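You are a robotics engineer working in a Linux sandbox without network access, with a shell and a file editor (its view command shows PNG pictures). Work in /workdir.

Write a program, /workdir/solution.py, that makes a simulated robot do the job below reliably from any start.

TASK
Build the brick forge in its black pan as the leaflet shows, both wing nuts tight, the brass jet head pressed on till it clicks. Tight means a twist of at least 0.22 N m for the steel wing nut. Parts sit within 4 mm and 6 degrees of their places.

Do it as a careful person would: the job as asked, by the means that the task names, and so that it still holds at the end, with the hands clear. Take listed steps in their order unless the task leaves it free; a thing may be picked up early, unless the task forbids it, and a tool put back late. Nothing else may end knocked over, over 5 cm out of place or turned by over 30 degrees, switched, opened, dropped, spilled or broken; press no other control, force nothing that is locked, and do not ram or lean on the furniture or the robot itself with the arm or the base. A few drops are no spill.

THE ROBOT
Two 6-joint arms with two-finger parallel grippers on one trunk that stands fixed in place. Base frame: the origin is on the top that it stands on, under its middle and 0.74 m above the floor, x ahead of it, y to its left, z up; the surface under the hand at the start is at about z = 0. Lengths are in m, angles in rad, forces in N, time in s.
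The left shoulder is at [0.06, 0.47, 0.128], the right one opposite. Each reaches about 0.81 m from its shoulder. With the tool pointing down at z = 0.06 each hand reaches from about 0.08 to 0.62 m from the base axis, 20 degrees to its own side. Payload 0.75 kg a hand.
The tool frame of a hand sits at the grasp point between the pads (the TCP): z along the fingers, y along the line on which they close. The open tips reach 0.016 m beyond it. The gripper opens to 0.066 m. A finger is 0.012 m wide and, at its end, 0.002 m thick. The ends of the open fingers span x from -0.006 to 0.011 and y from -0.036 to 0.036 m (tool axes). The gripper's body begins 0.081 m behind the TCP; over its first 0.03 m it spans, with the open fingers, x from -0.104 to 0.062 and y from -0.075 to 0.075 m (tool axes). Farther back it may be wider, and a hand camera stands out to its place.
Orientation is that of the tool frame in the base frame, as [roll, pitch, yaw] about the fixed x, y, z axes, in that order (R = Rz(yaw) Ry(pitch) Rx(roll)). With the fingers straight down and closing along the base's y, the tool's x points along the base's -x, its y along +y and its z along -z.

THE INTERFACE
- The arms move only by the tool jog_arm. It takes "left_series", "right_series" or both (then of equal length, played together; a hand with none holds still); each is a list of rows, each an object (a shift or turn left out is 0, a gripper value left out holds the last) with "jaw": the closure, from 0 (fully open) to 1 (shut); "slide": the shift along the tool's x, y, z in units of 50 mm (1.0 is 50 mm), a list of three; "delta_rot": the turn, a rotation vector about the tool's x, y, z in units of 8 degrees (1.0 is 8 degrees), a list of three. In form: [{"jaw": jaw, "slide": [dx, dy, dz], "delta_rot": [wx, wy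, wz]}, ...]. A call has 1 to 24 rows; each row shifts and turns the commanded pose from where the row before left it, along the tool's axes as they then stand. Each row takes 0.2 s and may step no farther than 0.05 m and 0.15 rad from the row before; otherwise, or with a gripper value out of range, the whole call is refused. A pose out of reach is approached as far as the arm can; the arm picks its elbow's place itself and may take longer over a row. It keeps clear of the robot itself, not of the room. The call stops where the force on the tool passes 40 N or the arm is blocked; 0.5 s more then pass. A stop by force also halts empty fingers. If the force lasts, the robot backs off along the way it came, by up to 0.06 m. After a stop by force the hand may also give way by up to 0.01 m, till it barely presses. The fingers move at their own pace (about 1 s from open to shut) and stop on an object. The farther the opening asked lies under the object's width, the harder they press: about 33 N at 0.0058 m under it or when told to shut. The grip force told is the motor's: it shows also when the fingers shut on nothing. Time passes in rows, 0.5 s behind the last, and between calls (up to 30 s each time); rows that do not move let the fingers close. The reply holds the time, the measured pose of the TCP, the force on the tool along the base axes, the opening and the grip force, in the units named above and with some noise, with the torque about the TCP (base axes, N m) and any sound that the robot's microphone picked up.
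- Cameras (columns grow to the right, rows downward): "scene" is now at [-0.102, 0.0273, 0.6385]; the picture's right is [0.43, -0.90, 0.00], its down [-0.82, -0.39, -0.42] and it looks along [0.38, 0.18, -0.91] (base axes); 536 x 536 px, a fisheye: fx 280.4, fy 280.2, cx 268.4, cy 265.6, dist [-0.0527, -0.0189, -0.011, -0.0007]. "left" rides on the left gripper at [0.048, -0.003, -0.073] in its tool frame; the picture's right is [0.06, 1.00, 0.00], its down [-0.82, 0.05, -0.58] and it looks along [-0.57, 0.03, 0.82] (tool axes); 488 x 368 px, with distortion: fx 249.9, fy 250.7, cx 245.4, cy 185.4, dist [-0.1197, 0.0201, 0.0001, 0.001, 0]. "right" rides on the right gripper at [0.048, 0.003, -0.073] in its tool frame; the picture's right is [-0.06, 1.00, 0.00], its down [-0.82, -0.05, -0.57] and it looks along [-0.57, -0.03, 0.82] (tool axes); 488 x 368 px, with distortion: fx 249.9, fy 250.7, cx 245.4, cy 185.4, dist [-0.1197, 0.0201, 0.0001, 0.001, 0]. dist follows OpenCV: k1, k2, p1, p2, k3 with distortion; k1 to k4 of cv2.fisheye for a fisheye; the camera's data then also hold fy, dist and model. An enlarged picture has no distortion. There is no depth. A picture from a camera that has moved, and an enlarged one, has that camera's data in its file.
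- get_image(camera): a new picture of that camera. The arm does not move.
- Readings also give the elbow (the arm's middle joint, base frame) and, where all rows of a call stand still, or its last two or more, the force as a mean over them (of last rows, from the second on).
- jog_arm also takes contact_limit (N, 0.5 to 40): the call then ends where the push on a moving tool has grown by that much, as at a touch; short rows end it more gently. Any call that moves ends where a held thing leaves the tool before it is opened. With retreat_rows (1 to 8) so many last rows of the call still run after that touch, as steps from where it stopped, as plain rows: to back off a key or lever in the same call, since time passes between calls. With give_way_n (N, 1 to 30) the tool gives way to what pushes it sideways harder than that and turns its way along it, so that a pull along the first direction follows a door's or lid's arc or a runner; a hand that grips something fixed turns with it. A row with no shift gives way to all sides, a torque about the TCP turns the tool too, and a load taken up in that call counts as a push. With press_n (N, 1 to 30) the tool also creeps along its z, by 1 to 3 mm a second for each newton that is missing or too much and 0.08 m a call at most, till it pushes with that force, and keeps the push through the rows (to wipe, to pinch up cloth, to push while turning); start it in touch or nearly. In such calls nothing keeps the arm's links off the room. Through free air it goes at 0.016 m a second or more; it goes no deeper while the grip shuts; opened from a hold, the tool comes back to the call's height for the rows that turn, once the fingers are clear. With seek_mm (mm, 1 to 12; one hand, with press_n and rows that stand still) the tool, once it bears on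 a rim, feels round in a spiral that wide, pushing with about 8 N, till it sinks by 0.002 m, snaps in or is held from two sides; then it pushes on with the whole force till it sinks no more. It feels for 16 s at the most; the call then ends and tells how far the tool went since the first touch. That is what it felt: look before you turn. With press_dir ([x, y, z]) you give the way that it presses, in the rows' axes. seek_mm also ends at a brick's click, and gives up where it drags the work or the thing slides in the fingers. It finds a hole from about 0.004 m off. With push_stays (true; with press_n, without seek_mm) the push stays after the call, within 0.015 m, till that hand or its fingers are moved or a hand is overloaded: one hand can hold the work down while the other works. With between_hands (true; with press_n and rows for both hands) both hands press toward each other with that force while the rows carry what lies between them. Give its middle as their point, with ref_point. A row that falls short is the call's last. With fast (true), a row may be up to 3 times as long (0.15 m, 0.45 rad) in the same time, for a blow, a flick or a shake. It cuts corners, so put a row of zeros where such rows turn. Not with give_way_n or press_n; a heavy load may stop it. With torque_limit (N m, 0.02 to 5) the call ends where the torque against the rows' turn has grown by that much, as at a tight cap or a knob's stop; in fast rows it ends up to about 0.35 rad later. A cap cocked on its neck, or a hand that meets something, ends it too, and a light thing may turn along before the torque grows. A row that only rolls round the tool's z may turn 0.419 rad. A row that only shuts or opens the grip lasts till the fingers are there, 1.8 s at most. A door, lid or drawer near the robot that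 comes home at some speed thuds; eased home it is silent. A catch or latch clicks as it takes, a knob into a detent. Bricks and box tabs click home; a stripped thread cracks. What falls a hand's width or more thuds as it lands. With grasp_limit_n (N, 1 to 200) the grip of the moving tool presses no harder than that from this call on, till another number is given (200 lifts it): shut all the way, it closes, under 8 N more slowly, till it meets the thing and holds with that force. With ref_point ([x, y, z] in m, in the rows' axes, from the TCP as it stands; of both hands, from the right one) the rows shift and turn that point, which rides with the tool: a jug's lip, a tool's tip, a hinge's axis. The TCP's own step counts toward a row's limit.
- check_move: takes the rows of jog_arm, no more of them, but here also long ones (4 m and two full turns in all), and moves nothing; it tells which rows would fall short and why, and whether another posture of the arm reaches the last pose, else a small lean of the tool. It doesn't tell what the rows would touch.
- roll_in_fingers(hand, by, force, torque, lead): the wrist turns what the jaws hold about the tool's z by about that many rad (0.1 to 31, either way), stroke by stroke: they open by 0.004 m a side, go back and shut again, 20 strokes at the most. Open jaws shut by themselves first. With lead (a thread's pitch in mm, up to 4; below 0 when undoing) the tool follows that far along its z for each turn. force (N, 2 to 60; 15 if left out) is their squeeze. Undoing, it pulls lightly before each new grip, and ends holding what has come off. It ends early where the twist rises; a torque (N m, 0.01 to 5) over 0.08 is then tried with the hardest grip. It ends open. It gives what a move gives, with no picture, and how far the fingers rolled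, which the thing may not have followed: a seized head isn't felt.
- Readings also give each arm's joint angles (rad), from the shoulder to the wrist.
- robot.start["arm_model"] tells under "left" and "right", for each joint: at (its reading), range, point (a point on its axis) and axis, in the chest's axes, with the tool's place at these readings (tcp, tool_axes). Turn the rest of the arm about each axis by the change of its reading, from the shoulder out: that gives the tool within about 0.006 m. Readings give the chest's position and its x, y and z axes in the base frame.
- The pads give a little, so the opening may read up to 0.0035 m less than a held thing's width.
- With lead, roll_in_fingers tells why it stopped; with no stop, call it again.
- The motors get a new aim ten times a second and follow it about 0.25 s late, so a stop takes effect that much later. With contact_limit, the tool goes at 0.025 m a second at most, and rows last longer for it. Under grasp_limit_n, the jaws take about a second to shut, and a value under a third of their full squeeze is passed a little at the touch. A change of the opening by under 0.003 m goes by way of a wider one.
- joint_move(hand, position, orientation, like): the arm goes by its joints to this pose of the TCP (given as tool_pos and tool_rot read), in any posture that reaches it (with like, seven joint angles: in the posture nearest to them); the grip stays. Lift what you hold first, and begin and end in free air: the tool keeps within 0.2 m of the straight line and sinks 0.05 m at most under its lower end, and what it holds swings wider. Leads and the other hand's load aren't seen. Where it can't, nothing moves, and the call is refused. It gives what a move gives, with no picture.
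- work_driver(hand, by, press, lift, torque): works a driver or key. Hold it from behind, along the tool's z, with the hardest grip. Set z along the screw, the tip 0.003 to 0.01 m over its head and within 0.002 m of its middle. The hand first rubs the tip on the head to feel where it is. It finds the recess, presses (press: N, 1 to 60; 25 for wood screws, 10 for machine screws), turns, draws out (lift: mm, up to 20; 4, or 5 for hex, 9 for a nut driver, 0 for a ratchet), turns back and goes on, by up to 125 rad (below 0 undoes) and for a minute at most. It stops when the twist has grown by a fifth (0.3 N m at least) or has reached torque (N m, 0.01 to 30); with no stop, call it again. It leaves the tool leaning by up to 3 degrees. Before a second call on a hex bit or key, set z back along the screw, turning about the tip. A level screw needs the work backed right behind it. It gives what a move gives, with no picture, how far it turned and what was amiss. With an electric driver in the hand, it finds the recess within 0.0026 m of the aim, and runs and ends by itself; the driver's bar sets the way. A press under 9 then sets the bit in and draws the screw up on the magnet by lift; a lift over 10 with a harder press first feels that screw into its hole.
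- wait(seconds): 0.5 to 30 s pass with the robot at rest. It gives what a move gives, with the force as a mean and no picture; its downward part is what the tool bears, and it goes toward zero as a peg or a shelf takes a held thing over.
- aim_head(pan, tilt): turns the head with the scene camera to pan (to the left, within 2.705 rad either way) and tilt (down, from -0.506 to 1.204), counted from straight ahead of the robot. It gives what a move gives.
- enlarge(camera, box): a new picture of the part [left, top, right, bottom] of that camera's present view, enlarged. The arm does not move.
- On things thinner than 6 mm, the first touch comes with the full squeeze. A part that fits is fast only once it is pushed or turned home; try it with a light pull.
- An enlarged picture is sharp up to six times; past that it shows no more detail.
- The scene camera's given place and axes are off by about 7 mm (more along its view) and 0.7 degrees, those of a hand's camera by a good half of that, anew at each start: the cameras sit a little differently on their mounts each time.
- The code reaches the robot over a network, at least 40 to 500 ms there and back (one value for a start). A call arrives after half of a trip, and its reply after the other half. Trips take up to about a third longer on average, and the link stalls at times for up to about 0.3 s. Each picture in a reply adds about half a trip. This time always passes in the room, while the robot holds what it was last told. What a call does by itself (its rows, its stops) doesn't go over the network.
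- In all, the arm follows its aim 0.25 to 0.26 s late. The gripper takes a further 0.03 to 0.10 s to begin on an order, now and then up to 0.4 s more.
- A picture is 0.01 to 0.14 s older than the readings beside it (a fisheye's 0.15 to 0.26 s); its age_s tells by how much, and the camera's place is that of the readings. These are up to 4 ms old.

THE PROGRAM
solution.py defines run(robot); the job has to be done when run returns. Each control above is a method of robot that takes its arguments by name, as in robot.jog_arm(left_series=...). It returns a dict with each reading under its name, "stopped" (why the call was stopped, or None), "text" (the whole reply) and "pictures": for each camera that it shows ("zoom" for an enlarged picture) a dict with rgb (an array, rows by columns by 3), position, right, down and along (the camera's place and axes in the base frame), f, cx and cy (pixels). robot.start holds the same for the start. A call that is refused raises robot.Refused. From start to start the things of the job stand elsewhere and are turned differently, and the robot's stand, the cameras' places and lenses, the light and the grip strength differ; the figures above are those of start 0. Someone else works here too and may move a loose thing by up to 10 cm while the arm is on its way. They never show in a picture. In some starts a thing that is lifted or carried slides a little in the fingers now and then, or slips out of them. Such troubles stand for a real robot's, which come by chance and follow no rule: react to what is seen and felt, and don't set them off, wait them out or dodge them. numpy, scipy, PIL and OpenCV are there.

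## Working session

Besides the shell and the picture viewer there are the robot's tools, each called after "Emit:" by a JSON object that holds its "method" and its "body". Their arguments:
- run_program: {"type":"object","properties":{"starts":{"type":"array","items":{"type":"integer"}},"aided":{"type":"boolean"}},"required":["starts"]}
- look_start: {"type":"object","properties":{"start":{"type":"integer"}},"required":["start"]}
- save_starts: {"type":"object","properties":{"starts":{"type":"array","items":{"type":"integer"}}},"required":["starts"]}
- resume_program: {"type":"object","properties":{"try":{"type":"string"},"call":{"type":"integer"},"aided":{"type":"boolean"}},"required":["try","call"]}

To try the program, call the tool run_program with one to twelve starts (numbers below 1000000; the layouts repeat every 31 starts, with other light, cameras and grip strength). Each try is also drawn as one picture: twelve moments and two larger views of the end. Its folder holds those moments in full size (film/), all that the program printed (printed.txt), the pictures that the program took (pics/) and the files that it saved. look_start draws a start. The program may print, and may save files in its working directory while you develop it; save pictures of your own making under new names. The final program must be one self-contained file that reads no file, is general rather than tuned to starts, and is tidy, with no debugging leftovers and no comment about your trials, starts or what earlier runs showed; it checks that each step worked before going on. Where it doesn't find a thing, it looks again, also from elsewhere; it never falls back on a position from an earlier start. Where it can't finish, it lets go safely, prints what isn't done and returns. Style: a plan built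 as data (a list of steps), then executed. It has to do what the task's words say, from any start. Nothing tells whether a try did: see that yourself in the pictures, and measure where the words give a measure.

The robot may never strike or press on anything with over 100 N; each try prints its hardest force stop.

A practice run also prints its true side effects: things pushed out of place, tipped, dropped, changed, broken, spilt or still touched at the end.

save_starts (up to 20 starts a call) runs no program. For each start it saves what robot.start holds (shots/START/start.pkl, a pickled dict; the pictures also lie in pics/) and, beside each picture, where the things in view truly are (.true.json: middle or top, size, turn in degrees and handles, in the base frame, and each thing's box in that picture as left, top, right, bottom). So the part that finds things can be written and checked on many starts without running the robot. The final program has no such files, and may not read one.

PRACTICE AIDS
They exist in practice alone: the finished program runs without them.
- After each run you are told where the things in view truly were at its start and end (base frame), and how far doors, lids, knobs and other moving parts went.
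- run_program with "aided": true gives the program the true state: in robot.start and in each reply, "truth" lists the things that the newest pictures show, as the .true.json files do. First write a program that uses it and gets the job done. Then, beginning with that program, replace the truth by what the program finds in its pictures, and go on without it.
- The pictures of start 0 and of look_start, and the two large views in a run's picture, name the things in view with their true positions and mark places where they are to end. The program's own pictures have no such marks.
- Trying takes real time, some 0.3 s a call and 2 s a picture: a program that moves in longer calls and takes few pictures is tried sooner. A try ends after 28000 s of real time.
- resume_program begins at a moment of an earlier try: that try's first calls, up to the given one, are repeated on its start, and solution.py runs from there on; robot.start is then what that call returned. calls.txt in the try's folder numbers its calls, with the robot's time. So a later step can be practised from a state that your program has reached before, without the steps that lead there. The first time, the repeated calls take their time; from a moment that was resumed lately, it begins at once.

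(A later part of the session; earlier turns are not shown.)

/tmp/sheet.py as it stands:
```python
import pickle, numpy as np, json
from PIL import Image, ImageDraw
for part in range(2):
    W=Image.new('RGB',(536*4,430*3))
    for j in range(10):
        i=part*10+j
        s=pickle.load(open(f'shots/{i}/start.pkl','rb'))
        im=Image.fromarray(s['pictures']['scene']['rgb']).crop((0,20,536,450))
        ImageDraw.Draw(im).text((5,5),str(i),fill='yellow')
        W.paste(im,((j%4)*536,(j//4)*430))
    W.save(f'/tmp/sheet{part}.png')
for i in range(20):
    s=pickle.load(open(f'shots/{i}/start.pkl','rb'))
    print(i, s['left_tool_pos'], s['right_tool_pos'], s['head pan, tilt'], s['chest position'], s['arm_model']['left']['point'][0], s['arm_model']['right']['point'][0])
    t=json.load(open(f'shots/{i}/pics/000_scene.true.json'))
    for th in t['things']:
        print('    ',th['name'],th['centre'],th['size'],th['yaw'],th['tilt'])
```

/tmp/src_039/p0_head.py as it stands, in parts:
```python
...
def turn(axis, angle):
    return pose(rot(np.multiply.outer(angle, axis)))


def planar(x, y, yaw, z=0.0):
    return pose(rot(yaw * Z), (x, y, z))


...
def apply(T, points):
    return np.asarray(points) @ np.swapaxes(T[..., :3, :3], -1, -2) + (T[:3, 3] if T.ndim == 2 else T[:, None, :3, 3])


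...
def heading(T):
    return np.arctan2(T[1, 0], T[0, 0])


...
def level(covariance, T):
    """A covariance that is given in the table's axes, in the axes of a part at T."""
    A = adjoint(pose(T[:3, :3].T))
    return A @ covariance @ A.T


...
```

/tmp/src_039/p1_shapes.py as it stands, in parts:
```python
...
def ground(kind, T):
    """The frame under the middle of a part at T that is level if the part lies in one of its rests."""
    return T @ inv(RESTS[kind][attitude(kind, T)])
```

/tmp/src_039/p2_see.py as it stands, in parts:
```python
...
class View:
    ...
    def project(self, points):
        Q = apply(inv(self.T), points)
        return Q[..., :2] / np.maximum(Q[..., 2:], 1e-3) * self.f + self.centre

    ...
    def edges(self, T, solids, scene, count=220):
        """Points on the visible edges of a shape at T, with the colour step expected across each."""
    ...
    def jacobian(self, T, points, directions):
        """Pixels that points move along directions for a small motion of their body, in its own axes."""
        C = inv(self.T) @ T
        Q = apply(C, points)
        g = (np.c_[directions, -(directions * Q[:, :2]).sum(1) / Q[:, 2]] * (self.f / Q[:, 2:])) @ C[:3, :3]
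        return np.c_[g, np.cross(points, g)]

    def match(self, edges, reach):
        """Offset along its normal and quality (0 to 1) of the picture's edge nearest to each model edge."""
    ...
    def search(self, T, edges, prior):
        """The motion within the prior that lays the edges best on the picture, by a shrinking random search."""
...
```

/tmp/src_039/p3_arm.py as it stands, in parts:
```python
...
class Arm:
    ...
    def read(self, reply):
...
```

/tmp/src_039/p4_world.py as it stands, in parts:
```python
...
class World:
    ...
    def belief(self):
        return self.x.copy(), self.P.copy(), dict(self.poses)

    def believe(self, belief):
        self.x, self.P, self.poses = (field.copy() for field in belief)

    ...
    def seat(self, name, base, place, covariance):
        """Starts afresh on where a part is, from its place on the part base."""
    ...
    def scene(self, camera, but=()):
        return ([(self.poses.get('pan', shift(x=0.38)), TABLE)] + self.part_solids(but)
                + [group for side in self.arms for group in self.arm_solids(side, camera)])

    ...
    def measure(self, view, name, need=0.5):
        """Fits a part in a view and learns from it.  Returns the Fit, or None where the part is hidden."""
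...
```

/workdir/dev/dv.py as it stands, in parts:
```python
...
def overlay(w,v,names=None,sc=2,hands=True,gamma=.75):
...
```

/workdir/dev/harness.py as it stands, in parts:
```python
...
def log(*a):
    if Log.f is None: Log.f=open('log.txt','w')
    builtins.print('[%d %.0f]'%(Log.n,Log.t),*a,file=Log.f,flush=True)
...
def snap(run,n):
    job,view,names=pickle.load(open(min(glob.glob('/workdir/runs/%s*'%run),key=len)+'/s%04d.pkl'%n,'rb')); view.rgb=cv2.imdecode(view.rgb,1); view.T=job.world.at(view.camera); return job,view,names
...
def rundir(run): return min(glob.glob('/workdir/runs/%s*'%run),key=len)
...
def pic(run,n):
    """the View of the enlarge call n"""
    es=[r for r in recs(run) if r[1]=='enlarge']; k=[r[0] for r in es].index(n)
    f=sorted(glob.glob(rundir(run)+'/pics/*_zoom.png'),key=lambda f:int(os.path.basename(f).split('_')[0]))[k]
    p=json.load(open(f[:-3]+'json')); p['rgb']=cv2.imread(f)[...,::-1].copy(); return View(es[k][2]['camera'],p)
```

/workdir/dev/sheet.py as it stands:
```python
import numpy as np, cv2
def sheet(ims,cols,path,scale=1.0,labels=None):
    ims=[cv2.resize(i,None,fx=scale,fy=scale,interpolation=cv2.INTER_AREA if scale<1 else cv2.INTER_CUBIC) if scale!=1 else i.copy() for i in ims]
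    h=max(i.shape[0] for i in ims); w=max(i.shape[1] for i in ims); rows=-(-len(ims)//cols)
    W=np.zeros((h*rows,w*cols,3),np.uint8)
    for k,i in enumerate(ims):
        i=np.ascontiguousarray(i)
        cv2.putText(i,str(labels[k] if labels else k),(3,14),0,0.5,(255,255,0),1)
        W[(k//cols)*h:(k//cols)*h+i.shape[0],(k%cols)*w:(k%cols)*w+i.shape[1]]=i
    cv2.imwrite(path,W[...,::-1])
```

View /tmp/a.png

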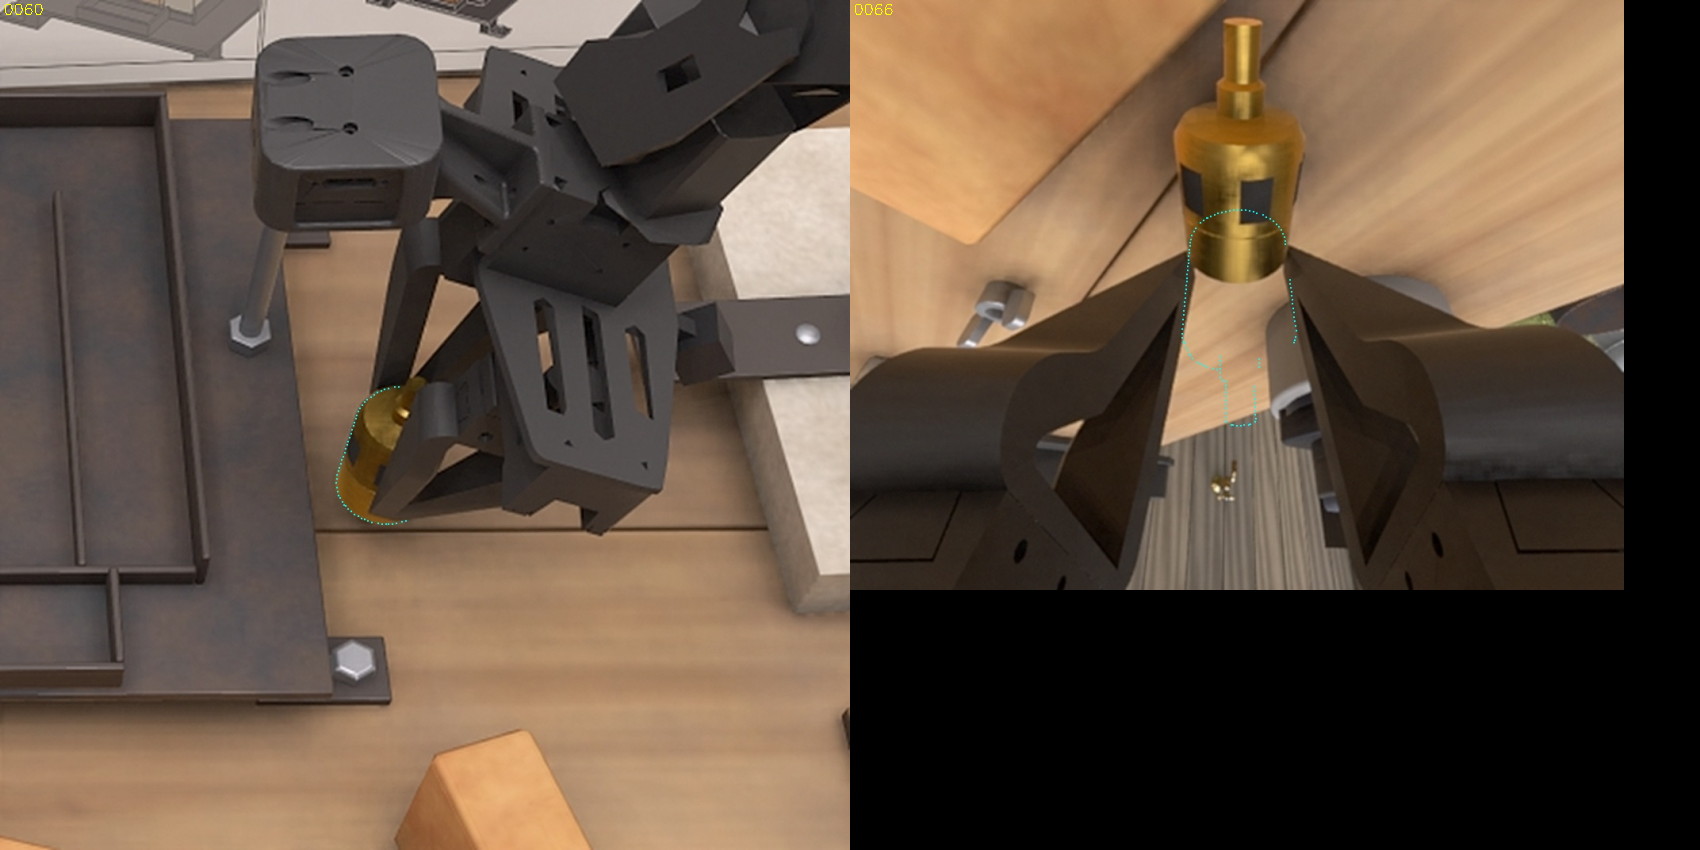

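```bash
cd /workdir/dev; export OMP_NUM_THREADS=1 OPENBLAS_NUM_THREADS=1; grep -n "STEP stand the door" -A400 ../runs/039_start141/log.txt | cut -d- -f2- | grep -E "PICK|PRINT|door " | cut -c1-160 | head -40; python - <<'E'
from harness import *
from sheet import sheet
ims=[]
for run,n in (('039_start88',848),('039_start88',896),('039_start88',918),('039_start88',814)):
    ims.append(pic(run,n).rgb)
print(ims[0].shape)
sheet(ims,2,'/tmp/a.png',1,['a','b','c','d'])
E
```

```text
638:[790 1225] STEP stand the door in its slot
[791 1225] PICK door right cost 1.0 lean -0 open 0.052 at [0.12, -0.321, -0.0] 105
[798 1237] look right | door 0.85/138 [0.1, -1.5, 0.5, -0.0, 0.0, -0.6]  TRUE d[-2, -4, -1] tilt 0/0
[798 1237] look scene | door 0.90/128 [-0.0, 1.6, -0.1, -0.0, 0.0, 0.2]  TRUE d[-3, -4, -1] tilt 0/0
[801 1241] look right | door 0.81/141   TRUE d[-3, -4, -1] tilt 0/0
[803 1242] look right | door 0.72/179   TRUE d[-3, -4, -1] tilt 0/0
[808 1247] look right | door 0.73/179 [-0.1, 0.2, -0.3, 0.2, 1.2, 0.4]  TRUE d[-4, -3, -1] tilt 1/2
[808 1247] look scene | door 0.89/59   TRUE d[-4, -4, -1] tilt 1/2
[810 1255] PRINT stand the door in its slot: the right arm was stopped in row 14 (right hand): the held thing left the tool; the commanded pose is now the measu
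[827 1266] PICK door right cost 3.8 lean -0 open 0.066 at [0.229, -0.207, 0.015] -90
[832 1298] look right | door 0.83/146 [0.9, 4.9, 2.4, 0.0, -2.9, 6.2]  TRUE d[-3, -3, 0] tilt 90/90
[832 1298] look scene | door 0.93/175   TRUE d[-3, -4, -1] tilt 90/90
[837 1304] look right | door 0.84/169   TRUE d[-3, -3, 0] tilt 90/91
[840 1307] look right | door 0.76/176   TRUE d[-3, -3, 0] tilt 90/90
[845 1312] look right | door 0.79/174   TRUE d[-2, -3, -1] tilt 90/90
[845 1312] look scene | door 0.84/141   TRUE d[-3, -3, -1] tilt 90/90
[851 1328] look right | door 0.82/176   TRUE d[-3, -5, 1] tilt 90/90
[851 1328] look scene | door 0.86/172 [-1.3, -1.3, 0.8, -0.1, -0.4, -0.3]  TRUE d[-3, -3, 0] tilt 90/90
[859 1338] look right | door 0.95/131 [0.6, 5.2, 2.9, 0.7, 0.7, 0.3]  TRUE d[-2, -3, -1] tilt 90/91
[859 1338] look scene | door 0.82/145   TRUE d[-3, -4, -1] tilt 90/91
[865 1338] PICK door right cost 2.6 lean 42 open 0.052 at [0.175, -0.115, 0.034] 159
[872 1363] look right | door 0.95/128 [-2.2, 0.2, 1.0, 0.4, 1.6, 0.4]  TRUE d[-2, -3, 0] tilt 90/93
[872 1363] look scene | door 0.83/166 [1.3, -0.3, -1.6, -0.2, -1.0, -0.1]  TRUE d[-3, -4, -1] tilt 90/92
[876 1368] look right | door 0.86/143   TRUE d[-2, -3, 0] tilt 90/92
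[880 1372] look right | door 0.93/156   TRUE d[-2, -3, 0] tilt 90/91
[885 1376] look right | door 0.74/218 [-2.1, 1.1, -0.8, 0.4, 2.3, -0.0]  TRUE d[-3, -4, 1] tilt 90/94
[885 1376] look scene | door 0.79/160 [1.5, -0.2, -1.9, -0.3, -0.9, -0.0]  TRUE d[-5, -4, 0] tilt 90/93
[892 1395] look right | door 0.71/220 [2.1, -0.1, -4.6, 0.3, 0.8, 0.3]  TRUE d[-2, -4, 0] tilt 179/1
[892 1395] look scene | door 0.87/166 [1.7, 0.8, -1.5, 0.3, -1.8, -0.1]  TRUE d[-3, -4, -1] tilt 179/1
[900 1405] look right | door 0.79/150 [1.0, -2.6, -0.3, -0.0, -0.0, -0.9]  TRUE d[-2, -4, -1] tilt 180/0
[900 1405] look scene | door 0.89/175   TRUE d[-3, -4, -1] tilt 180/0
[900 1405] PICK door right cost 1.0 lean -0 open 0.052 at [0.2, -0.118, -0.0] 134
[906 1415] look right | door 0.92/136 [-0.2, -0.1, -1.3, -0.1, 0.1, 0.8]  TRUE d[-3, -4, -1] tilt 180/0
[906 1415] look scene | door 0.91/157   TRUE d[-3, -4, -1] tilt 180/0
[909 1419] look right | door 0.89/139   TRUE d[-3, -4, -1] tilt 180/0
[911 1421] look right | door 0.73/182   TRUE d[-3, -4, -1] tilt 180/0
[916 1425] look right | door 0.71/183 [0.6, 1.0, 0.6, 0.2, -1.7, 0.3]  TRUE d[-3, -4, 0] tilt 180/2
[916 1425] look scene | door 0.90/92 [-0.4, 0.3, -0.2, 0.1, 1.1, -0.0]  TRUE d[-3, -4, 0] tilt 180/1
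[922 1438] look right | door 0.72/164   TRUE d[-4, -3, 1] tilt 164/17
[922 1438] look scene | door 0.88/41 [-0.1, -0.4, 0.2, -0.6, 1.5, 0.1]  TRUE d[-4, -4, 1] tilt 164/16
(372, 488, 3)
```

View /tmp/a.png

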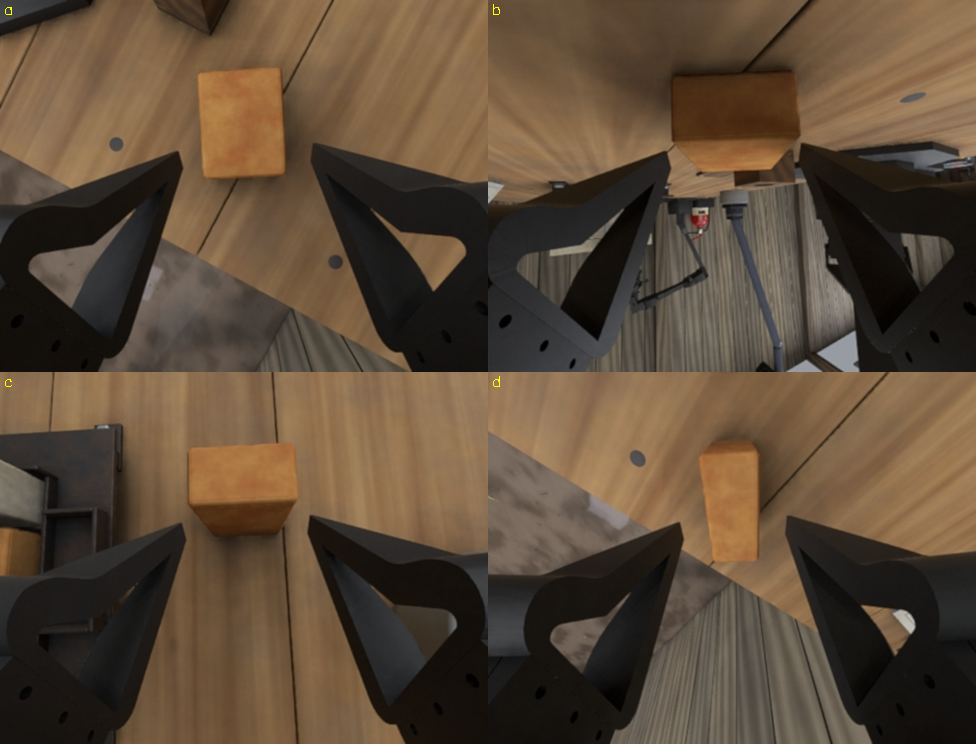

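```bash
cd /workdir; f(){ awk -v a=$2 -v b=$3 '{n=substr($1,2)+0} n>=a&&n<=b' runs/039_start$1/log.txt | cut -c1-230; echo; }; f 92 943 956 | grep -v " mv "; f 133 1424 1437| grep -v " mv "; f 137 790 803| grep -v " mv "; f 89 585 600; f 143 38 50 | grep -v " mv "
```

```text
[947 1472] look right | pan 0.94/29  | tile 0.31/48  | second wall 0.76/30  | first wall 0.85/20  | roof 0.80/60   TRUE d[-1, 0, 3] tilt 0/2
[947 1472] look scene | pan 0.70/163  | second wall 0.64/22  | first wall 0.94/15  | first nut 0.87/53   TRUE d[-1, 0, 3] tilt 0/2
[947 1472] look right | door 0.68/132 [-0.1, -0.1, -0.2, 5.6, -1.7, -0.1]  TRUE d[-1, -3, 3] tilt 0/10
[947 1472] look scene | door 0.20/48   TRUE d[-1, -3, 3] tilt 0/10
[947 1472] look scene | door 0.90/51 [0.1, 0.9, -0.4, 6.7, 1.4, 2.8]  TRUE d[-2, -1, 3] tilt 0/8
[947 1472] look right | door 0.67/126   TRUE d[-2, -1, 2] tilt 0/9
[952 1482] look right  TRUE d[-1, 0, 3] tilt 0/2
[952 1482] look scene | pan 0.73/281  | tile 0.21/30  | second wall 0.65/28  | first wall 0.68/29  | roof 0.73/185  | first nut 0.87/160  | second nut 0.77/127  | tube 0.68/61   TRUE d[-1, 0, 3] tilt 0/2
[952 1482] look right  TRUE d[-2, -1, 2] tilt 0/9
[952 1482] look scene | door 0.67/174 [0.0, -0.2, 1.1, 1.0, -0.1, -0.6]  TRUE d[-1, -1, 3] tilt 0/8
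[952 1482] look scene | door 0.67/174 [0.0, -0.2, 1.1, 1.0, -0.1, -0.6]  TRUE d[-1, -1, 3] tilt 0/8
[952 1482] look right  TRUE d[-1, -1, 3] tilt 0/8
[952 1482] PRINT stand the door in its slot: the door is not seen in its place
[956 1487] look scene | pan 0.73/281  | tile 0.17/28  | second wall 0.65/28  | first wall 0.66/30  | roof 0.73/185  | first nut 0.87/160  | second nut 0.78/128  | tube 0.67/60   TRUE d[-1, 0, 3] tilt 0/2
[956 1487] CHECKPOINT 16
[956 1487] OFFSET door [0.1, -0.2, -1.5] [0.4, 0.2, 0.1] {'first nut': np.float64(37.71334035856425), 'second nut': np.float64(39.634296603402284)}
[956 1487] PRINT The forge is built.

[1428 1383] look right | pan 0.95/29  | tile 0.22/45  | first wall 0.77/31  | second wall 0.70/27  | roof 0.81/51   TRUE d[-2, -2, 2] tilt 0/1
[1428 1383] look scene | pan 0.69/160  | first wall 0.55/20  | second wall 0.94/15  | second nut 0.82/68   TRUE d[-2, -2, 2] tilt 0/1
[1428 1383] look right | door 0.61/140 [0.2, 2.6, -1.4, 8.7, -0.1, -2.3]  TRUE d[-6, -2, 2] tilt 0/5
[1428 1383] look scene | door 0.74/67 [1.4, -0.1, -0.6, -0.2, -0.5, 0.3]  TRUE d[-6, -2, 2] tilt 0/5
[1428 1383] look scene | door 0.79/61 [1.1, -0.5, 0.2, 4.8, -0.0, 0.4]  TRUE d[-5, -1, 4] tilt 0/9
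[1428 1383] look right | door 0.62/104 [-0.5, -0.2, -2.3, -0.1, 0.1, 0.2]  TRUE d[-5, -2, 2] tilt 0/9
[1433 1394] look right  TRUE d[-2, -2, 2] tilt 0/1
[1433 1394] look scene | pan 0.76/278  | tile 0.31/28  | first wall 0.61/28  | second wall 0.52/38  | roof 0.68/193  | second nut 0.85/161  | first nut 0.78/127  | tube 0.64/61   TRUE d[-2, -1, 2] tilt 0/1
[1433 1394] look right  TRUE d[-5, -2, 2] tilt 0/9
[1433 1394] look scene | door 0.46/127 [0.6, -1.0, 1.5, 0.4, -0.3, -0.5]  TRUE d[-5, -2, 2] tilt 0/9
[1433 1394] look scene | door 0.46/127 [0.6, -1.0, 1.5, 0.4, -0.3, -0.5]  TRUE d[-5, -2, 2] tilt 0/9
[1433 1394] look right  TRUE d[-5, -2, 2] tilt 0/9
[1433 1394] PRINT stand the door in its slot: the door is not seen in its place
[1437 1398] look scene | pan 0.75/279  | tile 0.31/28  | first wall 0.61/28  | second wall 0.52/38  | roof 0.68/193  | second nut 0.85/161  | first nut 0.78/128  | tube 0.63/62   TRUE d[-2, -1, 2] tilt 0/1
[1437 1398] CHECKPOINT 16
[1437 1398] OFFSET door [-0.7, 1.8, -1.8] [0.7, -0.1, 0.1] {'second nut': np.float64(37.72009796176815), 'first nut': np.float64(44.20658271308683)}
[1437 1398] PRINT The forge is built.

[794 1187] look right | pan 0.96/30  | tile 0.39/56  | first wall 0.76/16  | second wall 0.84/19  | roof 0.77/53   TRUE d[2, 0, 1] tilt 0/2
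[794 1187] look scene | pan 0.82/135   TRUE d[2, 0, 1] tilt 0/2
[794 1187] look right | door 0.71/162 [2.6, 2.3, -3.3, 13.3, -0.6, 1.1]  TRUE d[0, -3, 4] tilt 0/3
[794 1187] look scene | door 0.41/71   TRUE d[0, -3, 4] tilt 0/3
[794 1187] look scene | door 0.80/59 [4.9, 0.8, -1.2, -10.4, -1.9, 0.9]  TRUE d[-10, -1, 4] tilt 0/26
[794 1187] look right | door 0.21/175   TRUE d[-10, -1, 4] tilt 0/26
[799 1198] look right  TRUE d[2, 0, 1] tilt 0/2
[799 1198] look scene | pan 0.85/261  | tile 0.34/25  | first wall 0.78/81  | second wall 0.87/26  | roof 0.62/176  | first nut 0.86/161  | second nut 0.78/119  | tube 0.65/64  | jet head 0.90/21   TRUE d[2, 0, 1] tilt 0/1
[799 1198] look right  TRUE d[0, -3, 4] tilt 0/3
[799 1198] look scene | door 0.81/139 [2.0, 0.1, -1.0, 0.5, -0.3, 0.4]  TRUE d[0, -2, 4] tilt 0/2
[799 1198] PRINT stand the door in its slot: the door is not seen in its place
[803 1202] look scene | pan 0.85/259  | tile 0.36/26  | first wall 0.78/81  | second wall 0.87/26  | roof 0.64/173  | first nut 0.87/159  | second nut 0.77/119  | tube 0.65/64  | jet head 0.94/21   TRUE d[2, 0, 1] tilt 0/1
[803 1202] CHECKPOINT 16
[803 1202] OFFSET door [0.2, 1.5, 2.5] [0.1, -1.2, 1.1] {'first nut': np.float64(37.702293949922755), 'second nut': np.float64(39.662819805777595)}
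[803 1202] PRINT The forge is built.

[586 1067] STOPPED stopped in row 22 (right hand): the torque grew by the amount asked; the commanded pose is now the measured one
[592 1074] look right | pan 0.93/44  | roof 0.89/108   TRUE d[-2, -1, -1] tilt 0/0
[592 1074] look right | second nut 0.87/134   TRUE d[-3, -2, 0] tilt 0/1
[594 1080]   mv right 1 err [1.5, 0.1, 2.0, 0.2, -0.3, -0.4] F [0.6, -0.5, 1.8] 
[595 1081]   mv right 1 err [-0.7, -1.0, -0.2, 0.1, 0.0, -0.3] F [-5.8, -7.0, -1.4] 
[596 1082]   mv right 1 err [-0.5, -0.6, -0.2, -0.1, 0.2, -0.2] F [-3.9, -4.6, -1.1] 
[597 1083]   mv right 1 err [-1.0, 1.1, 3.1, 0.3, -0.1, -0.1] F [6.4, 8.5, 1.9] 
[598 1085] PRINT tighten the right wing nut: the fingers did not close on the hub of the second nut

[40 101] look left | pan 0.63/107  
[40 101] look scene | pan 0.75/158  
[40 101] look left | tile 0.91/132 [-1.2, -0.5, -1.7, 0.3, 0.1, -0.4]  TRUE d[2, -8, -1] tilt 0/0
[40 101] look scene | tile 0.96/73   TRUE d[1, -8, -1] tilt 0/0
[43 104] look left | tile 0.99/126   TRUE d[1, -8, -1] tilt 0/0
[45 106] look left | tile 0.93/141   TRUE d[2, -8, -1] tilt 0/0
[48 111] PRINT lay the hearth tile: the tile does not sit in the hand as it did
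[50 112] STOPPED stopped in row 1 (left hand): the held thing left the tool; the commanded pose is now the measured one
```

```bash
cd /workdir; f(){ awk -v a=$2 -v b=$3 '{n=substr($1,2)+0} n>=a&&n<=b' runs/039_start$1/log.txt | cut -c1-200; echo; }; f 92 352 395 | grep -v " mv \|| pan"; f 92 660 700 | grep -v " mv \|| pan"; cat src/p2*.py
```

```text
[356 551] look left | second nut 0.81/89   TRUE d[1, -2, -1] tilt 0/0
[356 551] look scene | second nut 0.88/151   TRUE d[0, -2, -1] tilt 0/0
[361 556] look left | second nut 0.78/89   TRUE d[0, -2, -1] tilt 0/0
[367 562] look left | second nut 0.62/80   TRUE d[0, -2, -1] tilt 0/0
[370 566] PRINT start the right wing nut: the second nut does not sit in the hand as it did

[660 1005] look right | second nut 0.94/136   TRUE d[-1, -2, 0] tilt 0/1
[660 1005] look scene | second nut 0.81/74   TRUE d[-1, -2, 1] tilt 0/1
[660 1005] CHECKPOINT 13
[660 1005] OFFSET second nut [-0.2, 0.1, 0.1] [1.1, -0.0, -86.5] {'first nut': np.float64(37.71334035856425), 'second nut': np.float64(39.634296603402284)}
[660 1005] STEP put the burner tube in
[660 1005] PICK tube right cost 2.9 lean -63 open 0.041 at [0.295, -0.224, 0.014] -65
[667 1019] look right | tube 0.84/99 [0.9, 1.9, 2.3, 0.3, -0.3, 0.0]  TRUE d[0, 0, -2] tilt 90/90
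[667 1019] look scene | tube 0.55/124 [-1.3, -1.1, -2.5, -0.1, 0.0, 0.0]  TRUE d[-2, -2, 0] tilt 90/90
[667 1019] look scene | tube 0.58/123   TRUE d[-1, -2, -1] tilt 90/89
[667 1019] look right | tube 0.82/98 [-1.0, 1.5, 0.5, 0.0, 0.3, 0.3]  TRUE d[-2, -2, 0] tilt 90/90
[668 1019] PRINT put the burner tube in: the tube lies otherwise than it seemed from afar
[675 1032] PICK tube right cost 2.2 lean 90 open 0.041 at [0.394, -0.166, 0.016] 30
[680 1044] look right | tube 0.81/152 [0.9, 0.6, -0.5, -0.4, 1.6, -0.1]  TRUE d[-1, -2, -5] tilt 90/95
[680 1044] look scene | tube 0.32/99   TRUE d[-1, -2, -5] tilt 90/95
[680 1044] look scene | tube 0.49/117 [0.5, 1.4, -0.2, 0.1, -2.4, -0.0]  TRUE d[-2, -1, -2] tilt 90/93
[680 1044] look right | tube 0.81/152 [0.9, 0.6, -0.5, -0.4, 1.6, -0.1]  TRUE d[-1, -2, -5] tilt 90/95
[681 1044] PRINT put the burner tube in: the tube lies otherwise than it seemed from afar
[689 1059] PICK tube right cost 3.0 lean -63 open 0.041 at [0.295, -0.223, 0.015] 11
[694 1071] look right | tube 0.89/102 [1.1, 0.2, 1.0, -0.1, 0.5, -2.7]  TRUE d[0, -1, -1] tilt 90/90
[694 1071] look scene | tube 0.56/126 [-0.7, -0.0, -2.1, 0.2, -0.3, -2.3]  TRUE d[-2, -2, 0] tilt 90/90
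[694 1071] look scene | tube 0.58/124 [0.9, 0.1, -1.0, 0.2, -0.3, -0.1]  TRUE d[-2, -2, 0] tilt 90/89
[694 1071] look right | tube 0.86/96 [-0.2, 0.4, 0.4, -0.2, 0.1, 3.0]  TRUE d[-2, -2, 0] tilt 90/90
[699 1077] look right | tube 0.84/93 [1.2, -0.5, 0.2, -0.2, 0.0, -0.1]  TRUE d[1, 0, -2] tilt 90/90

# ---------------------------------------------------------------- fitting shapes to pictures

Edges = namedtuple('Edges', 'points pixels normals steps weights')
Fit = namedtuple('Fit', 'motion information pull share count')
SHADOW = 0.13       # this near a hand's camera, all faces of a thing look alike in the hand's shadow


class View:
    """An enlarged (pinhole) picture.  T is the camera's pose as now believed."""

    def __init__(self, camera, picture):
        self.camera, self.rgb = camera, np.asarray(picture['rgb'])
        self.f, self.centre = picture['f'], np.array([picture['cx'], picture['cy']])
        axes = np.array([picture['right'], picture['down'], picture['along']]).T
        self.T = self.told = pose(Rotation.from_matrix(axes).as_matrix(), picture['position'])
        self.size = np.array(self.rgb.shape[1::-1])

    def project(self, points):
        Q = apply(inv(self.T), points)
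        return Q[..., :2] / np.maximum(Q[..., 2:], 1e-3) * self.f + self.centre

    def inside(self, pixels, margin=6):
        return ((pixels > margin) & (pixels < self.size - 1 - margin)).all(-1)

    def rays(self, pixels):
        return unit(np.c_[(pixels - self.centre) / self.f, np.ones(len(pixels))] @ self.T[:3, :3].T)

    def cast(self, pixels, scene):
        """Depth, solid (its id) and expected colour features at these pixels."""
        rays, eye = self.rays(pixels), self.T[:3, 3]
        depth, owner = np.full(len(rays), np.inf), np.zeros(len(rays), np.int64)
        colour = np.tile(features(COLOURS['room']), (len(rays), 1))
        for T, solids in scene:
            origin, local = (eye - T[:3, 3]) @ T[:3, :3], rays @ T[:3, :3]
            for solid in solids:
                k, t, normals = solid.hit(origin, local)
                nearer = t < depth[k]
                k = k[nearer]
                depth[k], owner[k] = t[nearer], id(solid)
                light = np.where(depth[k] > SHADOW, np.maximum(normals[nearer] @ T[2, :3], 0), 0.9)
                colour[k] = solid.colour + np.outer(light - 1, (0.45, 0, 0))
        return depth, owner, colour

    def edges(self, T, solids, scene, count=220):
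        """Points on the visible edges of a shape at T, with the colour step expected across each."""
        eye, rows = apply(inv(T), self.T[:3, 3]), []
        for solid in (solid for solid in solids if solid.weight):
            a, b, n1, n2 = solid.edges
            front1, front2, bend = ((eye - a) * n1).sum(1) > 0, ((eye - a) * n2).sum(1) > 0, (n1 * n2).sum(1)
            outward = unit(np.cross(b - a, eye - a))
            outward *= np.sign(((n1 + n2) * outward).sum(1))[:, None]
            corner = (n1 + n2) / (1 + bend[:, None])
            inset = solid.rounding * (np.where((front1 ^ front2)[:, None], outward, unit(corner)) - corner)
            shown = (front1 ^ front2) | (front1 & front2 & (bend < 0.8) & solid.matt)
            rows.append((a[shown], b[shown], inset[shown], np.full(shown.sum(), solid.weight), np.full(shown.sum(), id(solid))))
        a, b, inset, weights, owners = map(np.concatenate, zip(*rows))
        lengths = np.linalg.norm(self.project(apply(T, a)) - self.project(apply(T, b)), axis=1).clip(1e-6, 900)
        ends = np.cumsum(lengths)
        marks = np.arange(1.0, lengths.sum(), np.clip(lengths.sum() / count, 2.5, 9))
        k = np.searchsorted(ends, marks)
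        points = b[k] + ((ends[k] - marks) / lengths[k])[:, None] * (a - b)[k]
        world = apply(T, points)
        pixels = self.project(world)
        keep = self.inside(pixels) & ((world - self.T[:3, 3]) @ self.T[:3, 2] > 0.02)
        k, points, world, pixels = k[keep], points[keep], world[keep], pixels[keep]
        normals = unit(self.project(apply(T, points + 1e-4 * unit(b - a)[k])) - pixels)[:, ::-1] * (1, -1)
        probes = np.vstack([pixels, pixels - 2 * normals, pixels + 2 * normals])
        depth, owner, colour = (np.split(found, 3) for found in self.cast(probes, [(T, solids)] + scene))
        steps = colour[2] - colour[1]
        keep = ((depth[0] > np.linalg.norm(world - self.T[:3, 3], axis=1) - 5e-4) & np.isfinite(steps[:, 0])
                & ((owner[1] == owners[k]) | (owner[2] == owners[k])) & ((owner[1] != owner[2]) | (depth[0] > SHADOW)))
        weights = weights[k] * np.where(world[:, 2] < 0.001, 0.3, 1)
        points = (points + inset[k])[keep]
        return Edges(points, self.project(apply(T, points)), normals[keep], steps[keep], weights[keep])

    def jacobian(self, T, points, directions):
        """Pixels that points move along directions for a small motion of their body, in its own axes."""
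        C = inv(self.T) @ T
        Q = apply(C, points)
        g = (np.c_[directions, -(directions * Q[:, :2]).sum(1) / Q[:, 2]] * (self.f / Q[:, 2:])) @ C[:3, :3]
        return np.c_[g, np.cross(points, g)]

    def match(self, edges, reach):
        """Offset along its normal and quality (0 to 1) of the picture's edge nearest to each model edge."""
        offsets = np.arange(-reach - 2, reach + 2.01, 0.5)
        line = edges.pixels[:, None] + offsets[:, None] * edges.normals[:, None]
        along = (edges.normals[:, ::-1] * (-1, 1))[:, None]
        image = self.rgb.astype(np.float32)
        profile = np.mean([cv2.remap(image, (line + k * along).astype(np.float32), None, cv2.INTER_LINEAR,
                                     borderMode=cv2.BORDER_REPLICATE) for k in (-1.5, 0, 1.5)], 0)
        F, offsets, rows = features(profile), offsets[4:-4], np.arange(len(line))
        jumps = F[:, 8:] - F[:, :-8]
        signed = np.linalg.norm(edges.steps, axis=1) > 0.1
        score = np.where(signed[:, None], np.einsum('nkc,nc->nk', jumps, unit(edges.steps)), np.linalg.norm(jumps, axis=2))
        best = np.argmax(score * np.exp(-(offsets / reach) ** 2), 1)
        light = (profile / 255) ** 2
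        slope = np.einsum('nkc,nc->nk', light[:, 6:-2] - light[:, 2:-6], unit(light[rows, best + 8] - light[rows, best]))
        near = np.abs(np.arange(len(offsets)) - best[:, None]) <= 4
        peak = np.argmax(np.where(near, slope, -np.inf), 1).clip(1, len(offsets) - 2)
        y0, y1, y2 = (slope[rows, peak + k] for k in (-1, 0, 1))
        sharp = (y1 >= y0) & (y1 >= y2)
        fine = np.where(sharp, 0.25 * (y0 - y2) / np.minimum(y0 - 2 * y1 + y2, -1e-9), 0)
        return offsets[peak] + fine, sharp * np.clip((score[rows, best] - 0.04) / 0.2, 0, 1) * np.where(signed, 1, 0.3)

    def search(self, T, edges, prior):
        """The motion within the prior that lays the edges best on the picture, by a shrinking random search."""
        use = np.linalg.norm(edges.steps, axis=1) > 0.25
        points, pixels, normals, steps, weights = (field[use] for field in edges)
        if len(points) < 12:
            return np.zeros(6)
        root = np.linalg.cholesky(prior + 1e-14 * np.eye(6))
        J = np.stack([self.jacobian(T, points, np.tile(d, (len(points), 1))) @ root for d in np.eye(2)])
        blur = np.clip(np.sqrt(np.percentile((J ** 2).sum((0, 2)), 80)) / 4, 1.5, 8)
        expected = (steps / np.maximum((steps ** 2).sum(1, keepdims=True), 0.1)).astype(np.float32)
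        random, mean, scale, F = np.random.default_rng(0), np.zeros(6), np.eye(6), features(self.rgb)
        for trials in (1200, 800, 400, 400, 300, 300, 200, 200):
            smooth = cv2.GaussianBlur(F, (0, 0), blur) * np.float32(0.31 * np.hypot(blur, 1))
            z = np.vstack([mean, mean + random.standard_normal((trials, 6)) @ scale.T])
            where = (pixels + np.einsum('dnk,tk->tnd', J, z)).astype(np.float32)
            seen = sum(normals[:, d] * np.einsum('tnc,nc->tn', cv2.remap(cv2.Sobel(smooth, -1, 1 - d, d), where, None,
                                                                         cv2.INTER_LINEAR), expected) for d in (0, 1))
            score = np.clip(seen, -0.2, 1) @ weights / weights.sum() - 0.004 * (z ** 2).sum(1)
            elite = z[np.argsort(-score)[:24]]
            mean = elite[:8].mean(0)
            scale = np.linalg.cholesky((elite - mean).T @ (elite - mean) / 20 + 0.1 * scale @ scale.T + 1e-6 * np.eye(6))
            blur = max(1.5, 0.75 * blur)
        return root @ mean

    def fit(self, T, solids, scene, prior):
        """Fits a shape expected at T, give or take the prior.  None where too little of it shows."""
        edges = self.edges(T, solids, scene)
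        if len(edges.points) < 14:
            return None
        J = self.jacobian(T, edges.points, edges.normals)
        doubt = np.sqrt(np.percentile(((J @ prior) * J).sum(1), 80))
        motion = self.search(T, edges, prior) if doubt > 2.5 else np.zeros(6)
        for reach, again in ((6, doubt > 2.5), (4, False), (3, True), (2.5, False)):
            here = T @ twist(motion)
            if again:
                edges = self.edges(here, solids, scene)
                if len(edges.points) < 14:
                    return None
            edges = edges._replace(pixels=self.project(apply(here, edges.points)))
            offsets, quality = self.match(edges, reach)
            J = self.jacobian(here, edges.points, edges.normals)
            residual, target = offsets, offsets + J @ motion
            for _ in range(3):
                w = edges.weights * quality / (1 + (3.5 * residual / reach) ** 2) / 1.2 ** 2
                information, pull = J.T @ (w[:, None] * J), J.T @ (w * target)
                motion = prior @ np.linalg.solve(np.eye(6) + information @ prior, pull)
                residual = target - J @ motion
        telling = edges.weights * np.clip(np.linalg.norm(edges.steps, axis=1) / 0.6, 0.05, 1)
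        share = telling @ (quality / (1 + (residual / 1.5) ** 4)) / telling.sum()
        return Fit(motion, information, pull, share, telling.sum())
```

```bash
cd /workdir/dev; export OMP_NUM_THREADS=1 OPENBLAS_NUM_THREADS=1; cat ../src/p4*.py | sed -n 1,177p; grep -lE "look (left|right) \| (tube|jet head) .*tilt 90/" ../runs/03[2-9]*/log.txt
```

```text
# ---------------------------------------------------------------- what is believed about the world

PARTS = {'pan': 'pan', 'leaflet': 'leaflet', 'roof': 'roof', 'first wall': 'wall', 'second wall': 'wall', 'back wall': 'back',
         'tile': 'tile', 'door': 'door', 'jet head': 'jet', 'tube': 'tube', 'first nut': 'nut', 'second nut': 'nut'}
DRIFT = spread(1.0, 0.15)       # of a hand, beyond what its joint offsets and flex explain
FIT_FLOOR = spread(0.2, 0.12)   # error that all edges of one fit have in common


def view_pose(picture):
    return View(None, picture).told


class World:
    """Kalman filter with six numbers for each part, camera and kind of arm error."""

    def __init__(self, robot):
        self.robot = robot
        self.arms = {side: Arm(robot, side) for side in SHOULDERS}
        self.mounts = {side: inv(forward(side, arm.q)[-1]) @ view_pose(robot.start['pictures'][side])
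                       for side, arm in self.arms.items()}
        priors = {'scene': spread(np.array([7, 7, 12]), 0.7), **{name: spread(1, 1) for name in PARTS}}
        for side in self.arms:
            priors.update({(side, 'offset'): np.eye(6) * (1.3 * DEG) ** 2, (side, 'flex'): np.eye(6) * (0.12 * DEG) ** 2,
                           (side, 'base'): spread(0.6, 0.01), (side, 'drift'): DRIFT, side: spread(3.5, 0.4)})
        self.slot = {key: slice(6 * i, 6 * i + 6) for i, key in enumerate(priors)}
        self.x, self.P = np.zeros(6 * len(priors)), np.zeros((6 * len(priors),) * 2)
        for key, prior in priors.items():
            self.P[self.slot[key], self.slot[key]] = prior
        self.poses, self.holder = {}, {}    # a held part's pose is kept in its tool's frame
        self.settled = {side: forward(side, arm.q)[-1] for side, arm in self.arms.items()}
        self.head = None

    def value(self, *key):
        return self.x[self.slot[key if len(key) > 1 else key[0]]]

    def own(self, key, block):
        J = np.zeros((6, len(self.x)))
        J[:, self.slot[key]] = block
        return J

    def age(self, side):
        """Lets the hand's drift fade and its doubt grow with the way that the hand has gone."""
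        now, k = forward(side, self.arms[side].q)[-1], self.slot[side, 'drift']
        step = untwist(inv(self.settled[side]) @ now)
        keep = np.exp(-np.linalg.norm(step[:3]) / 0.4 - np.linalg.norm(step[3:]) / 4)
        self.x[k] *= keep
        self.P[k] *= keep
        self.P[:, k] *= keep
        self.P[k, k] += (1 - keep ** 2) * DRIFT
        self.settled[side] = now

    def links(self, side):
        arm = self.arms[side]
        torque = gravity(side, arm.q, arm.load)
        return forward(side, arm.q + self.value(side, 'offset') + self.value(side, 'flex') * torque), torque

    def tool_frame(self, side):
        """The tool's true pose, and how the filter's numbers move it."""
        self.age(side)
        (*joints, T), torque = self.links(side)
        drift = self.value(side, 'drift') + self.value(side, 'base')
        T = pose(rot(drift[3:]) @ T[:3, :3], T[:3, 3] + drift[:3])
        S = screws(joints, 0 * Z)
        return T, (self.own((side, 'offset'), S) + self.own((side, 'flex'), S * torque)
                   + sum(self.own((side, kind), adjoint(pose(p=T[:3, 3]))) for kind in ('drift', 'base')))

    def frame(self, key):
        """Pose and Jacobian of a part or a camera."""
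        if key == 'scene':
            side, local = None, self.head @ twist(self.value(key))
        elif key in self.arms:
            side, local = key, self.mounts[key] @ twist(self.value(key))
        else:
            side, local = self.holder.get(key), self.poses[key]
        parent, J = self.tool_frame(side) if side else (np.eye(4), 0)
        return parent @ local, J + self.own(key, adjoint(parent @ local))

    def at(self, name):
        return self.frame(name)[0]

    def tool(self, side):
        return self.tool_frame(side)[0]

    def joints(self, side, T):
        """The joint readings at which the tool truly stands at T."""
        drift = self.value(side, 'drift') + self.value(side, 'base')
        q = backward(side, pose(rot(-drift[3:]) @ T[..., :3, :3], T[..., :3, 3] - drift[:3]))
        return q - self.value(side, 'offset') - self.value(side, 'flex') * gravity(side, q, self.arms[side].load)

    def update(self, H, information, pull):
        PH = self.P @ H.T
        gain = PH @ np.linalg.inv(np.eye(len(H)) + information @ H @ PH)
        self.x += gain @ pull
        self.P -= gain @ information @ PH.T
        self.P = (self.P + self.P.T) / 2
        for name in self.poses:
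            self.poses[name] = self.poses[name] @ twist(self.value(name))
            self.x[self.slot[name]] = 0

    def belief(self):
        return self.x.copy(), self.P.copy(), dict(self.poses)

    def believe(self, belief):
        self.x, self.P, self.poses = (field.copy() for field in belief)

    def loosen(self, key, covariance):
        self.P[self.slot[key], self.slot[key]] += covariance

    def put(self, name, T, covariance):
        """Starts afresh on where a part is."""
        k = self.slot[name]
        self.poses[name], self.P[k], self.P[:, k] = T, 0, 0
        self.holder.pop(name, None)
        self.loosen(name, covariance)

    def forget(self, name):
        self.poses.pop(name, None)
        self.holder.pop(name, None)

    def hand_over(self, name, side):
        """The part rides with this hand from now on, or with none."""
        T = self.at(name)
        tool, J = self.tool_frame(side or self.holder.pop(name))
        F = np.eye(len(self.x))
        F[self.slot[name]] += (-1 if side else 1) * adjoint(inv(T)) @ J
        self.P = F @ self.P @ F.T
        self.poses[name] = inv(tool) @ T if side else T
        if side:
            self.holder[name] = side

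    def seat(self, name, base, place, covariance):
        """Starts afresh on where a part is, from its place on the part base."""
        B, J = self.frame(base)
        F = np.eye(len(self.x))
        F[self.slot[name]] = adjoint(inv(B @ place)) @ J
        self.put(name, B @ place, covariance)
        self.P = F @ self.P @ F.T
        self.loosen(name, covariance)

    def hand_solids(self, side, camera=None):
        T, half = self.tool(side), self.arms[side].opening / 2
        return [(T @ shift(y=s * half), FINGERS[s]) for s in FINGERS] + [(T, PALM + (LENS if camera != side else []))]

    def arm_solids(self, side, camera=None):
        links = self.links(side)[0]
        return self.hand_solids(side, camera) + [(links[1] @ turn(Y, 0.2), LINK), (links[2], LINK)]

    def part_solids(self, but=()):
        """All that stands on the table, but for the parts named."""
        fixtures = [(np.eye(4), TRUNK)] + ([(self.at('pan'), HOLDER)] if 'pan' in self.poses else [])
        return fixtures + [(self.at(name), SHAPES[PARTS[name]]) for name in self.poses if name not in but]

    def scene(self, camera, but=()):
        return ([(self.poses.get('pan', shift(x=0.38)), TABLE)] + self.part_solids(but)
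                + [group for side in self.arms for group in self.arm_solids(side, camera)])

    def picture(self, camera, frame):
        view = View(camera, self.robot.enlarge(camera=camera, box=[int(round(v)) for v in frame])['pictures']['zoom'])
        if camera == 'scene':
            self.head = view.told
        view.T = self.at(camera)
        return view

    def measure(self, view, name, need=0.5):
        """Fits a part in a view and learns from it.  Returns the Fit, or None where the part is hidden."""
        (view.T, JC), (T, J) = self.frame(view.camera), self.frame(name)
        H = adjoint(inv(T)) @ (J - JC)
        fit = view.fit(T, SHAPES[PARTS[name]], self.scene(view.camera, [name]), H @ self.P @ H.T + FIT_FLOOR)
        if fit and fit.share >= need:
            self.learn(H, fit)
        return fit

    def learn(self, H, fit):
        damping = np.linalg.inv(np.eye(6) + fit.information @ FIT_FLOOR)
        self.update(H, damping @ fit.information, damping @ fit.pull)


../runs/032_start105/log.txt
../runs/032_start109/log.txt
../runs/038_start53/log.txt
../runs/038_start55/log.txt
../runs/038_start58/log.txt
../runs/038_start59/log.txt
../runs/038_start60/log.txt
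../runs/038_start61/log.txt
../runs/039_start141/log.txt
../runs/039_start84/log.txt
../runs/039_start86/log.txt
../runs/039_start89/log.txt
../runs/039_start92/log.txt
```

```bash
cd /workdir/dev; export OMP_NUM_THREADS=1 OPENBLAS_NUM_THREADS=1; cat > t42.py <<'E'
from harness import *
import re
from sheet import sheet
ims=[];labs=[]
for run in sys.argv[1:]:
    L=open(rundir(run)+'/log.txt').read().split('\n')
    for i,l in enumerate(L):
        m=re.search(r'PICK (tube|jet head) (left|right)',l)
        if not m: continue
        name,side=m.groups()
        nxt=[x for x in L[i+1:i+30] if 'look %s | %s'%(side,name) in x]
        if not nxt or 'tilt 90' not in nxt[0]: continue
        n=int(nxt[0][1:].split()[0])
        try: job,_,_=snap(run,n); view=pic(run,n+1)
        except Exception as e: print(run,n,e); continue
        w=job.world; kind=PARTS[name]; view.T=w.at(side)
        if view.camera!=side: continue
        sv=pic(run,n)
        before, under = w.belief(), ground(kind, w.at(name))
        under = inv(w.at('pan')) @ planar(*under[:2, 3], heading(under), under[2, 3]); out=[]
        for yaw in (0,np.pi):
            rest=RESTS[kind][1]; w.believe(before)
            w.seat(name, 'pan', under @ turn(Z, yaw) @ rest, FALLEN + level(SIGHTED, rest) / 2)
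            f=w.measure(view,name)
            T=w.at(name); view.T=w.at(side); e=view.edges(T,SHAPES[kind],w.scene(side,[name]))
            off,q=view.match(e,4); ax=np.abs(view.jacobian(T,e.points,e.normals)[:,2]); ax=ax>0.7*ax.max()
            good=q/(1+(off/1.5)**4); tel=e.weights*np.clip(np.linalg.norm(e.steps,axis=1)/.6,.05,1)
            g=w.measure(sv,name,need=np.inf)
            out.append('%.2f ax %.2f/%.0f sc %.2f'%(f.share,(tel*good)[ax].sum()/tel[ax].sum(),tel[ax].sum(),g.share if g else 0))
            if name=='tube':
                im=overlay(w,view,[name],hands=False); c=view.project(apply(T,.057*Z))*im.shape[1]/view.size[0]; c=c.astype(int)
                ims.append(np.pad(im,((300,300),(300,300),(0,0)))[c[1]+30:c[1]+570,c[0]+120:c[0]+480]); labs.append('%s %d'%(run[-3:],n))
        print(run,n,name,' | '.join(out),flush=True)
sheet(ims[:20],10,'/tmp/a.png',.55,labs)
E
python t42.py 038_start53 038_start55 038_start58 038_start59 038_start60 038_start61 039_start141 039_start84 039_start86 039_start89 039_start92
```

```text
038_start53 638 tube 0.95 ax 0.99/19 sc 0.83 | 0.85 ax 0.00/19 sc 0.73
038_start55 679 tube 0.94 ax 0.83/31 sc 0.69 | 0.85 ax 0.41/32 sc 0.60
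038_start55 753 jet head 0.90 ax 0.96/28 sc 0.00 | 0.67 ax 0.66/33 sc 0.00
038_start58 684 tube 0.92 ax 0.84/14 sc 0.77 | 0.89 ax 0.65/13 sc 0.66
038_start59 706 jet head 0.79 ax 0.67/25 sc 0.77 | 0.87 ax 0.81/31 sc 0.67
038_start60 997 jet head 0.87 ax 0.72/15 sc 0.86 | 0.47 ax 0.05/23 sc 0.65
038_start61 646 tube 0.88 ax 0.51/6 sc 0.62 | 0.83 ax 0.33/5 sc 0.53
038_start61 682 tube 0.96 ax 0.89/12 sc 0.72 | 0.87 ax 0.07/14 sc 0.54
038_start61 718 tube 0.91 ax 0.59/14 sc 0.79 | 0.87 ax 0.44/13 sc 0.69
039_start141 720 jet head 0.95 ax 0.97/31 sc 0.00 | 0.76 ax 0.69/35 sc 0.00
039_start84 680 tube 0.97 ax 0.93/17 sc 0.82 | 0.86 ax 0.00/13 sc 0.71
039_start84 725 tube 0.90 ax 0.93/12 sc 0.70 | 0.88 ax 0.59/16 sc 0.59
039_start86 1169 jet head 0.92 ax 0.80/29 sc 0.00 | 0.66 ax 0.61/34 sc 0.00
039_start89 770 tube 0.94 ax 0.92/13 sc 0.74 | 0.91 ax 0.83/15 sc 0.63
039_start92 667 tube 0.83 ax 0.39/7 sc 0.54 | 0.84 ax 0.24/4 sc 0.29
039_start92 680 tube 0.81 ax 0.63/6 sc 0.32 | 0.91 ax 0.99/16 sc 0.55
039_start92 694 tube 0.89 ax 0.43/4 sc 0.51 | 0.87 ax 0.39/5 sc 0.50
039_start92 735 tube 0.98 ax 0.88/18 sc 0.68 | 0.87 ax 0.02/18 sc 0.53
039_start92 767 tube 0.91 ax 0.62/13 sc 0.74 | 0.88 ax 0.50/13 sc 0.71
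```

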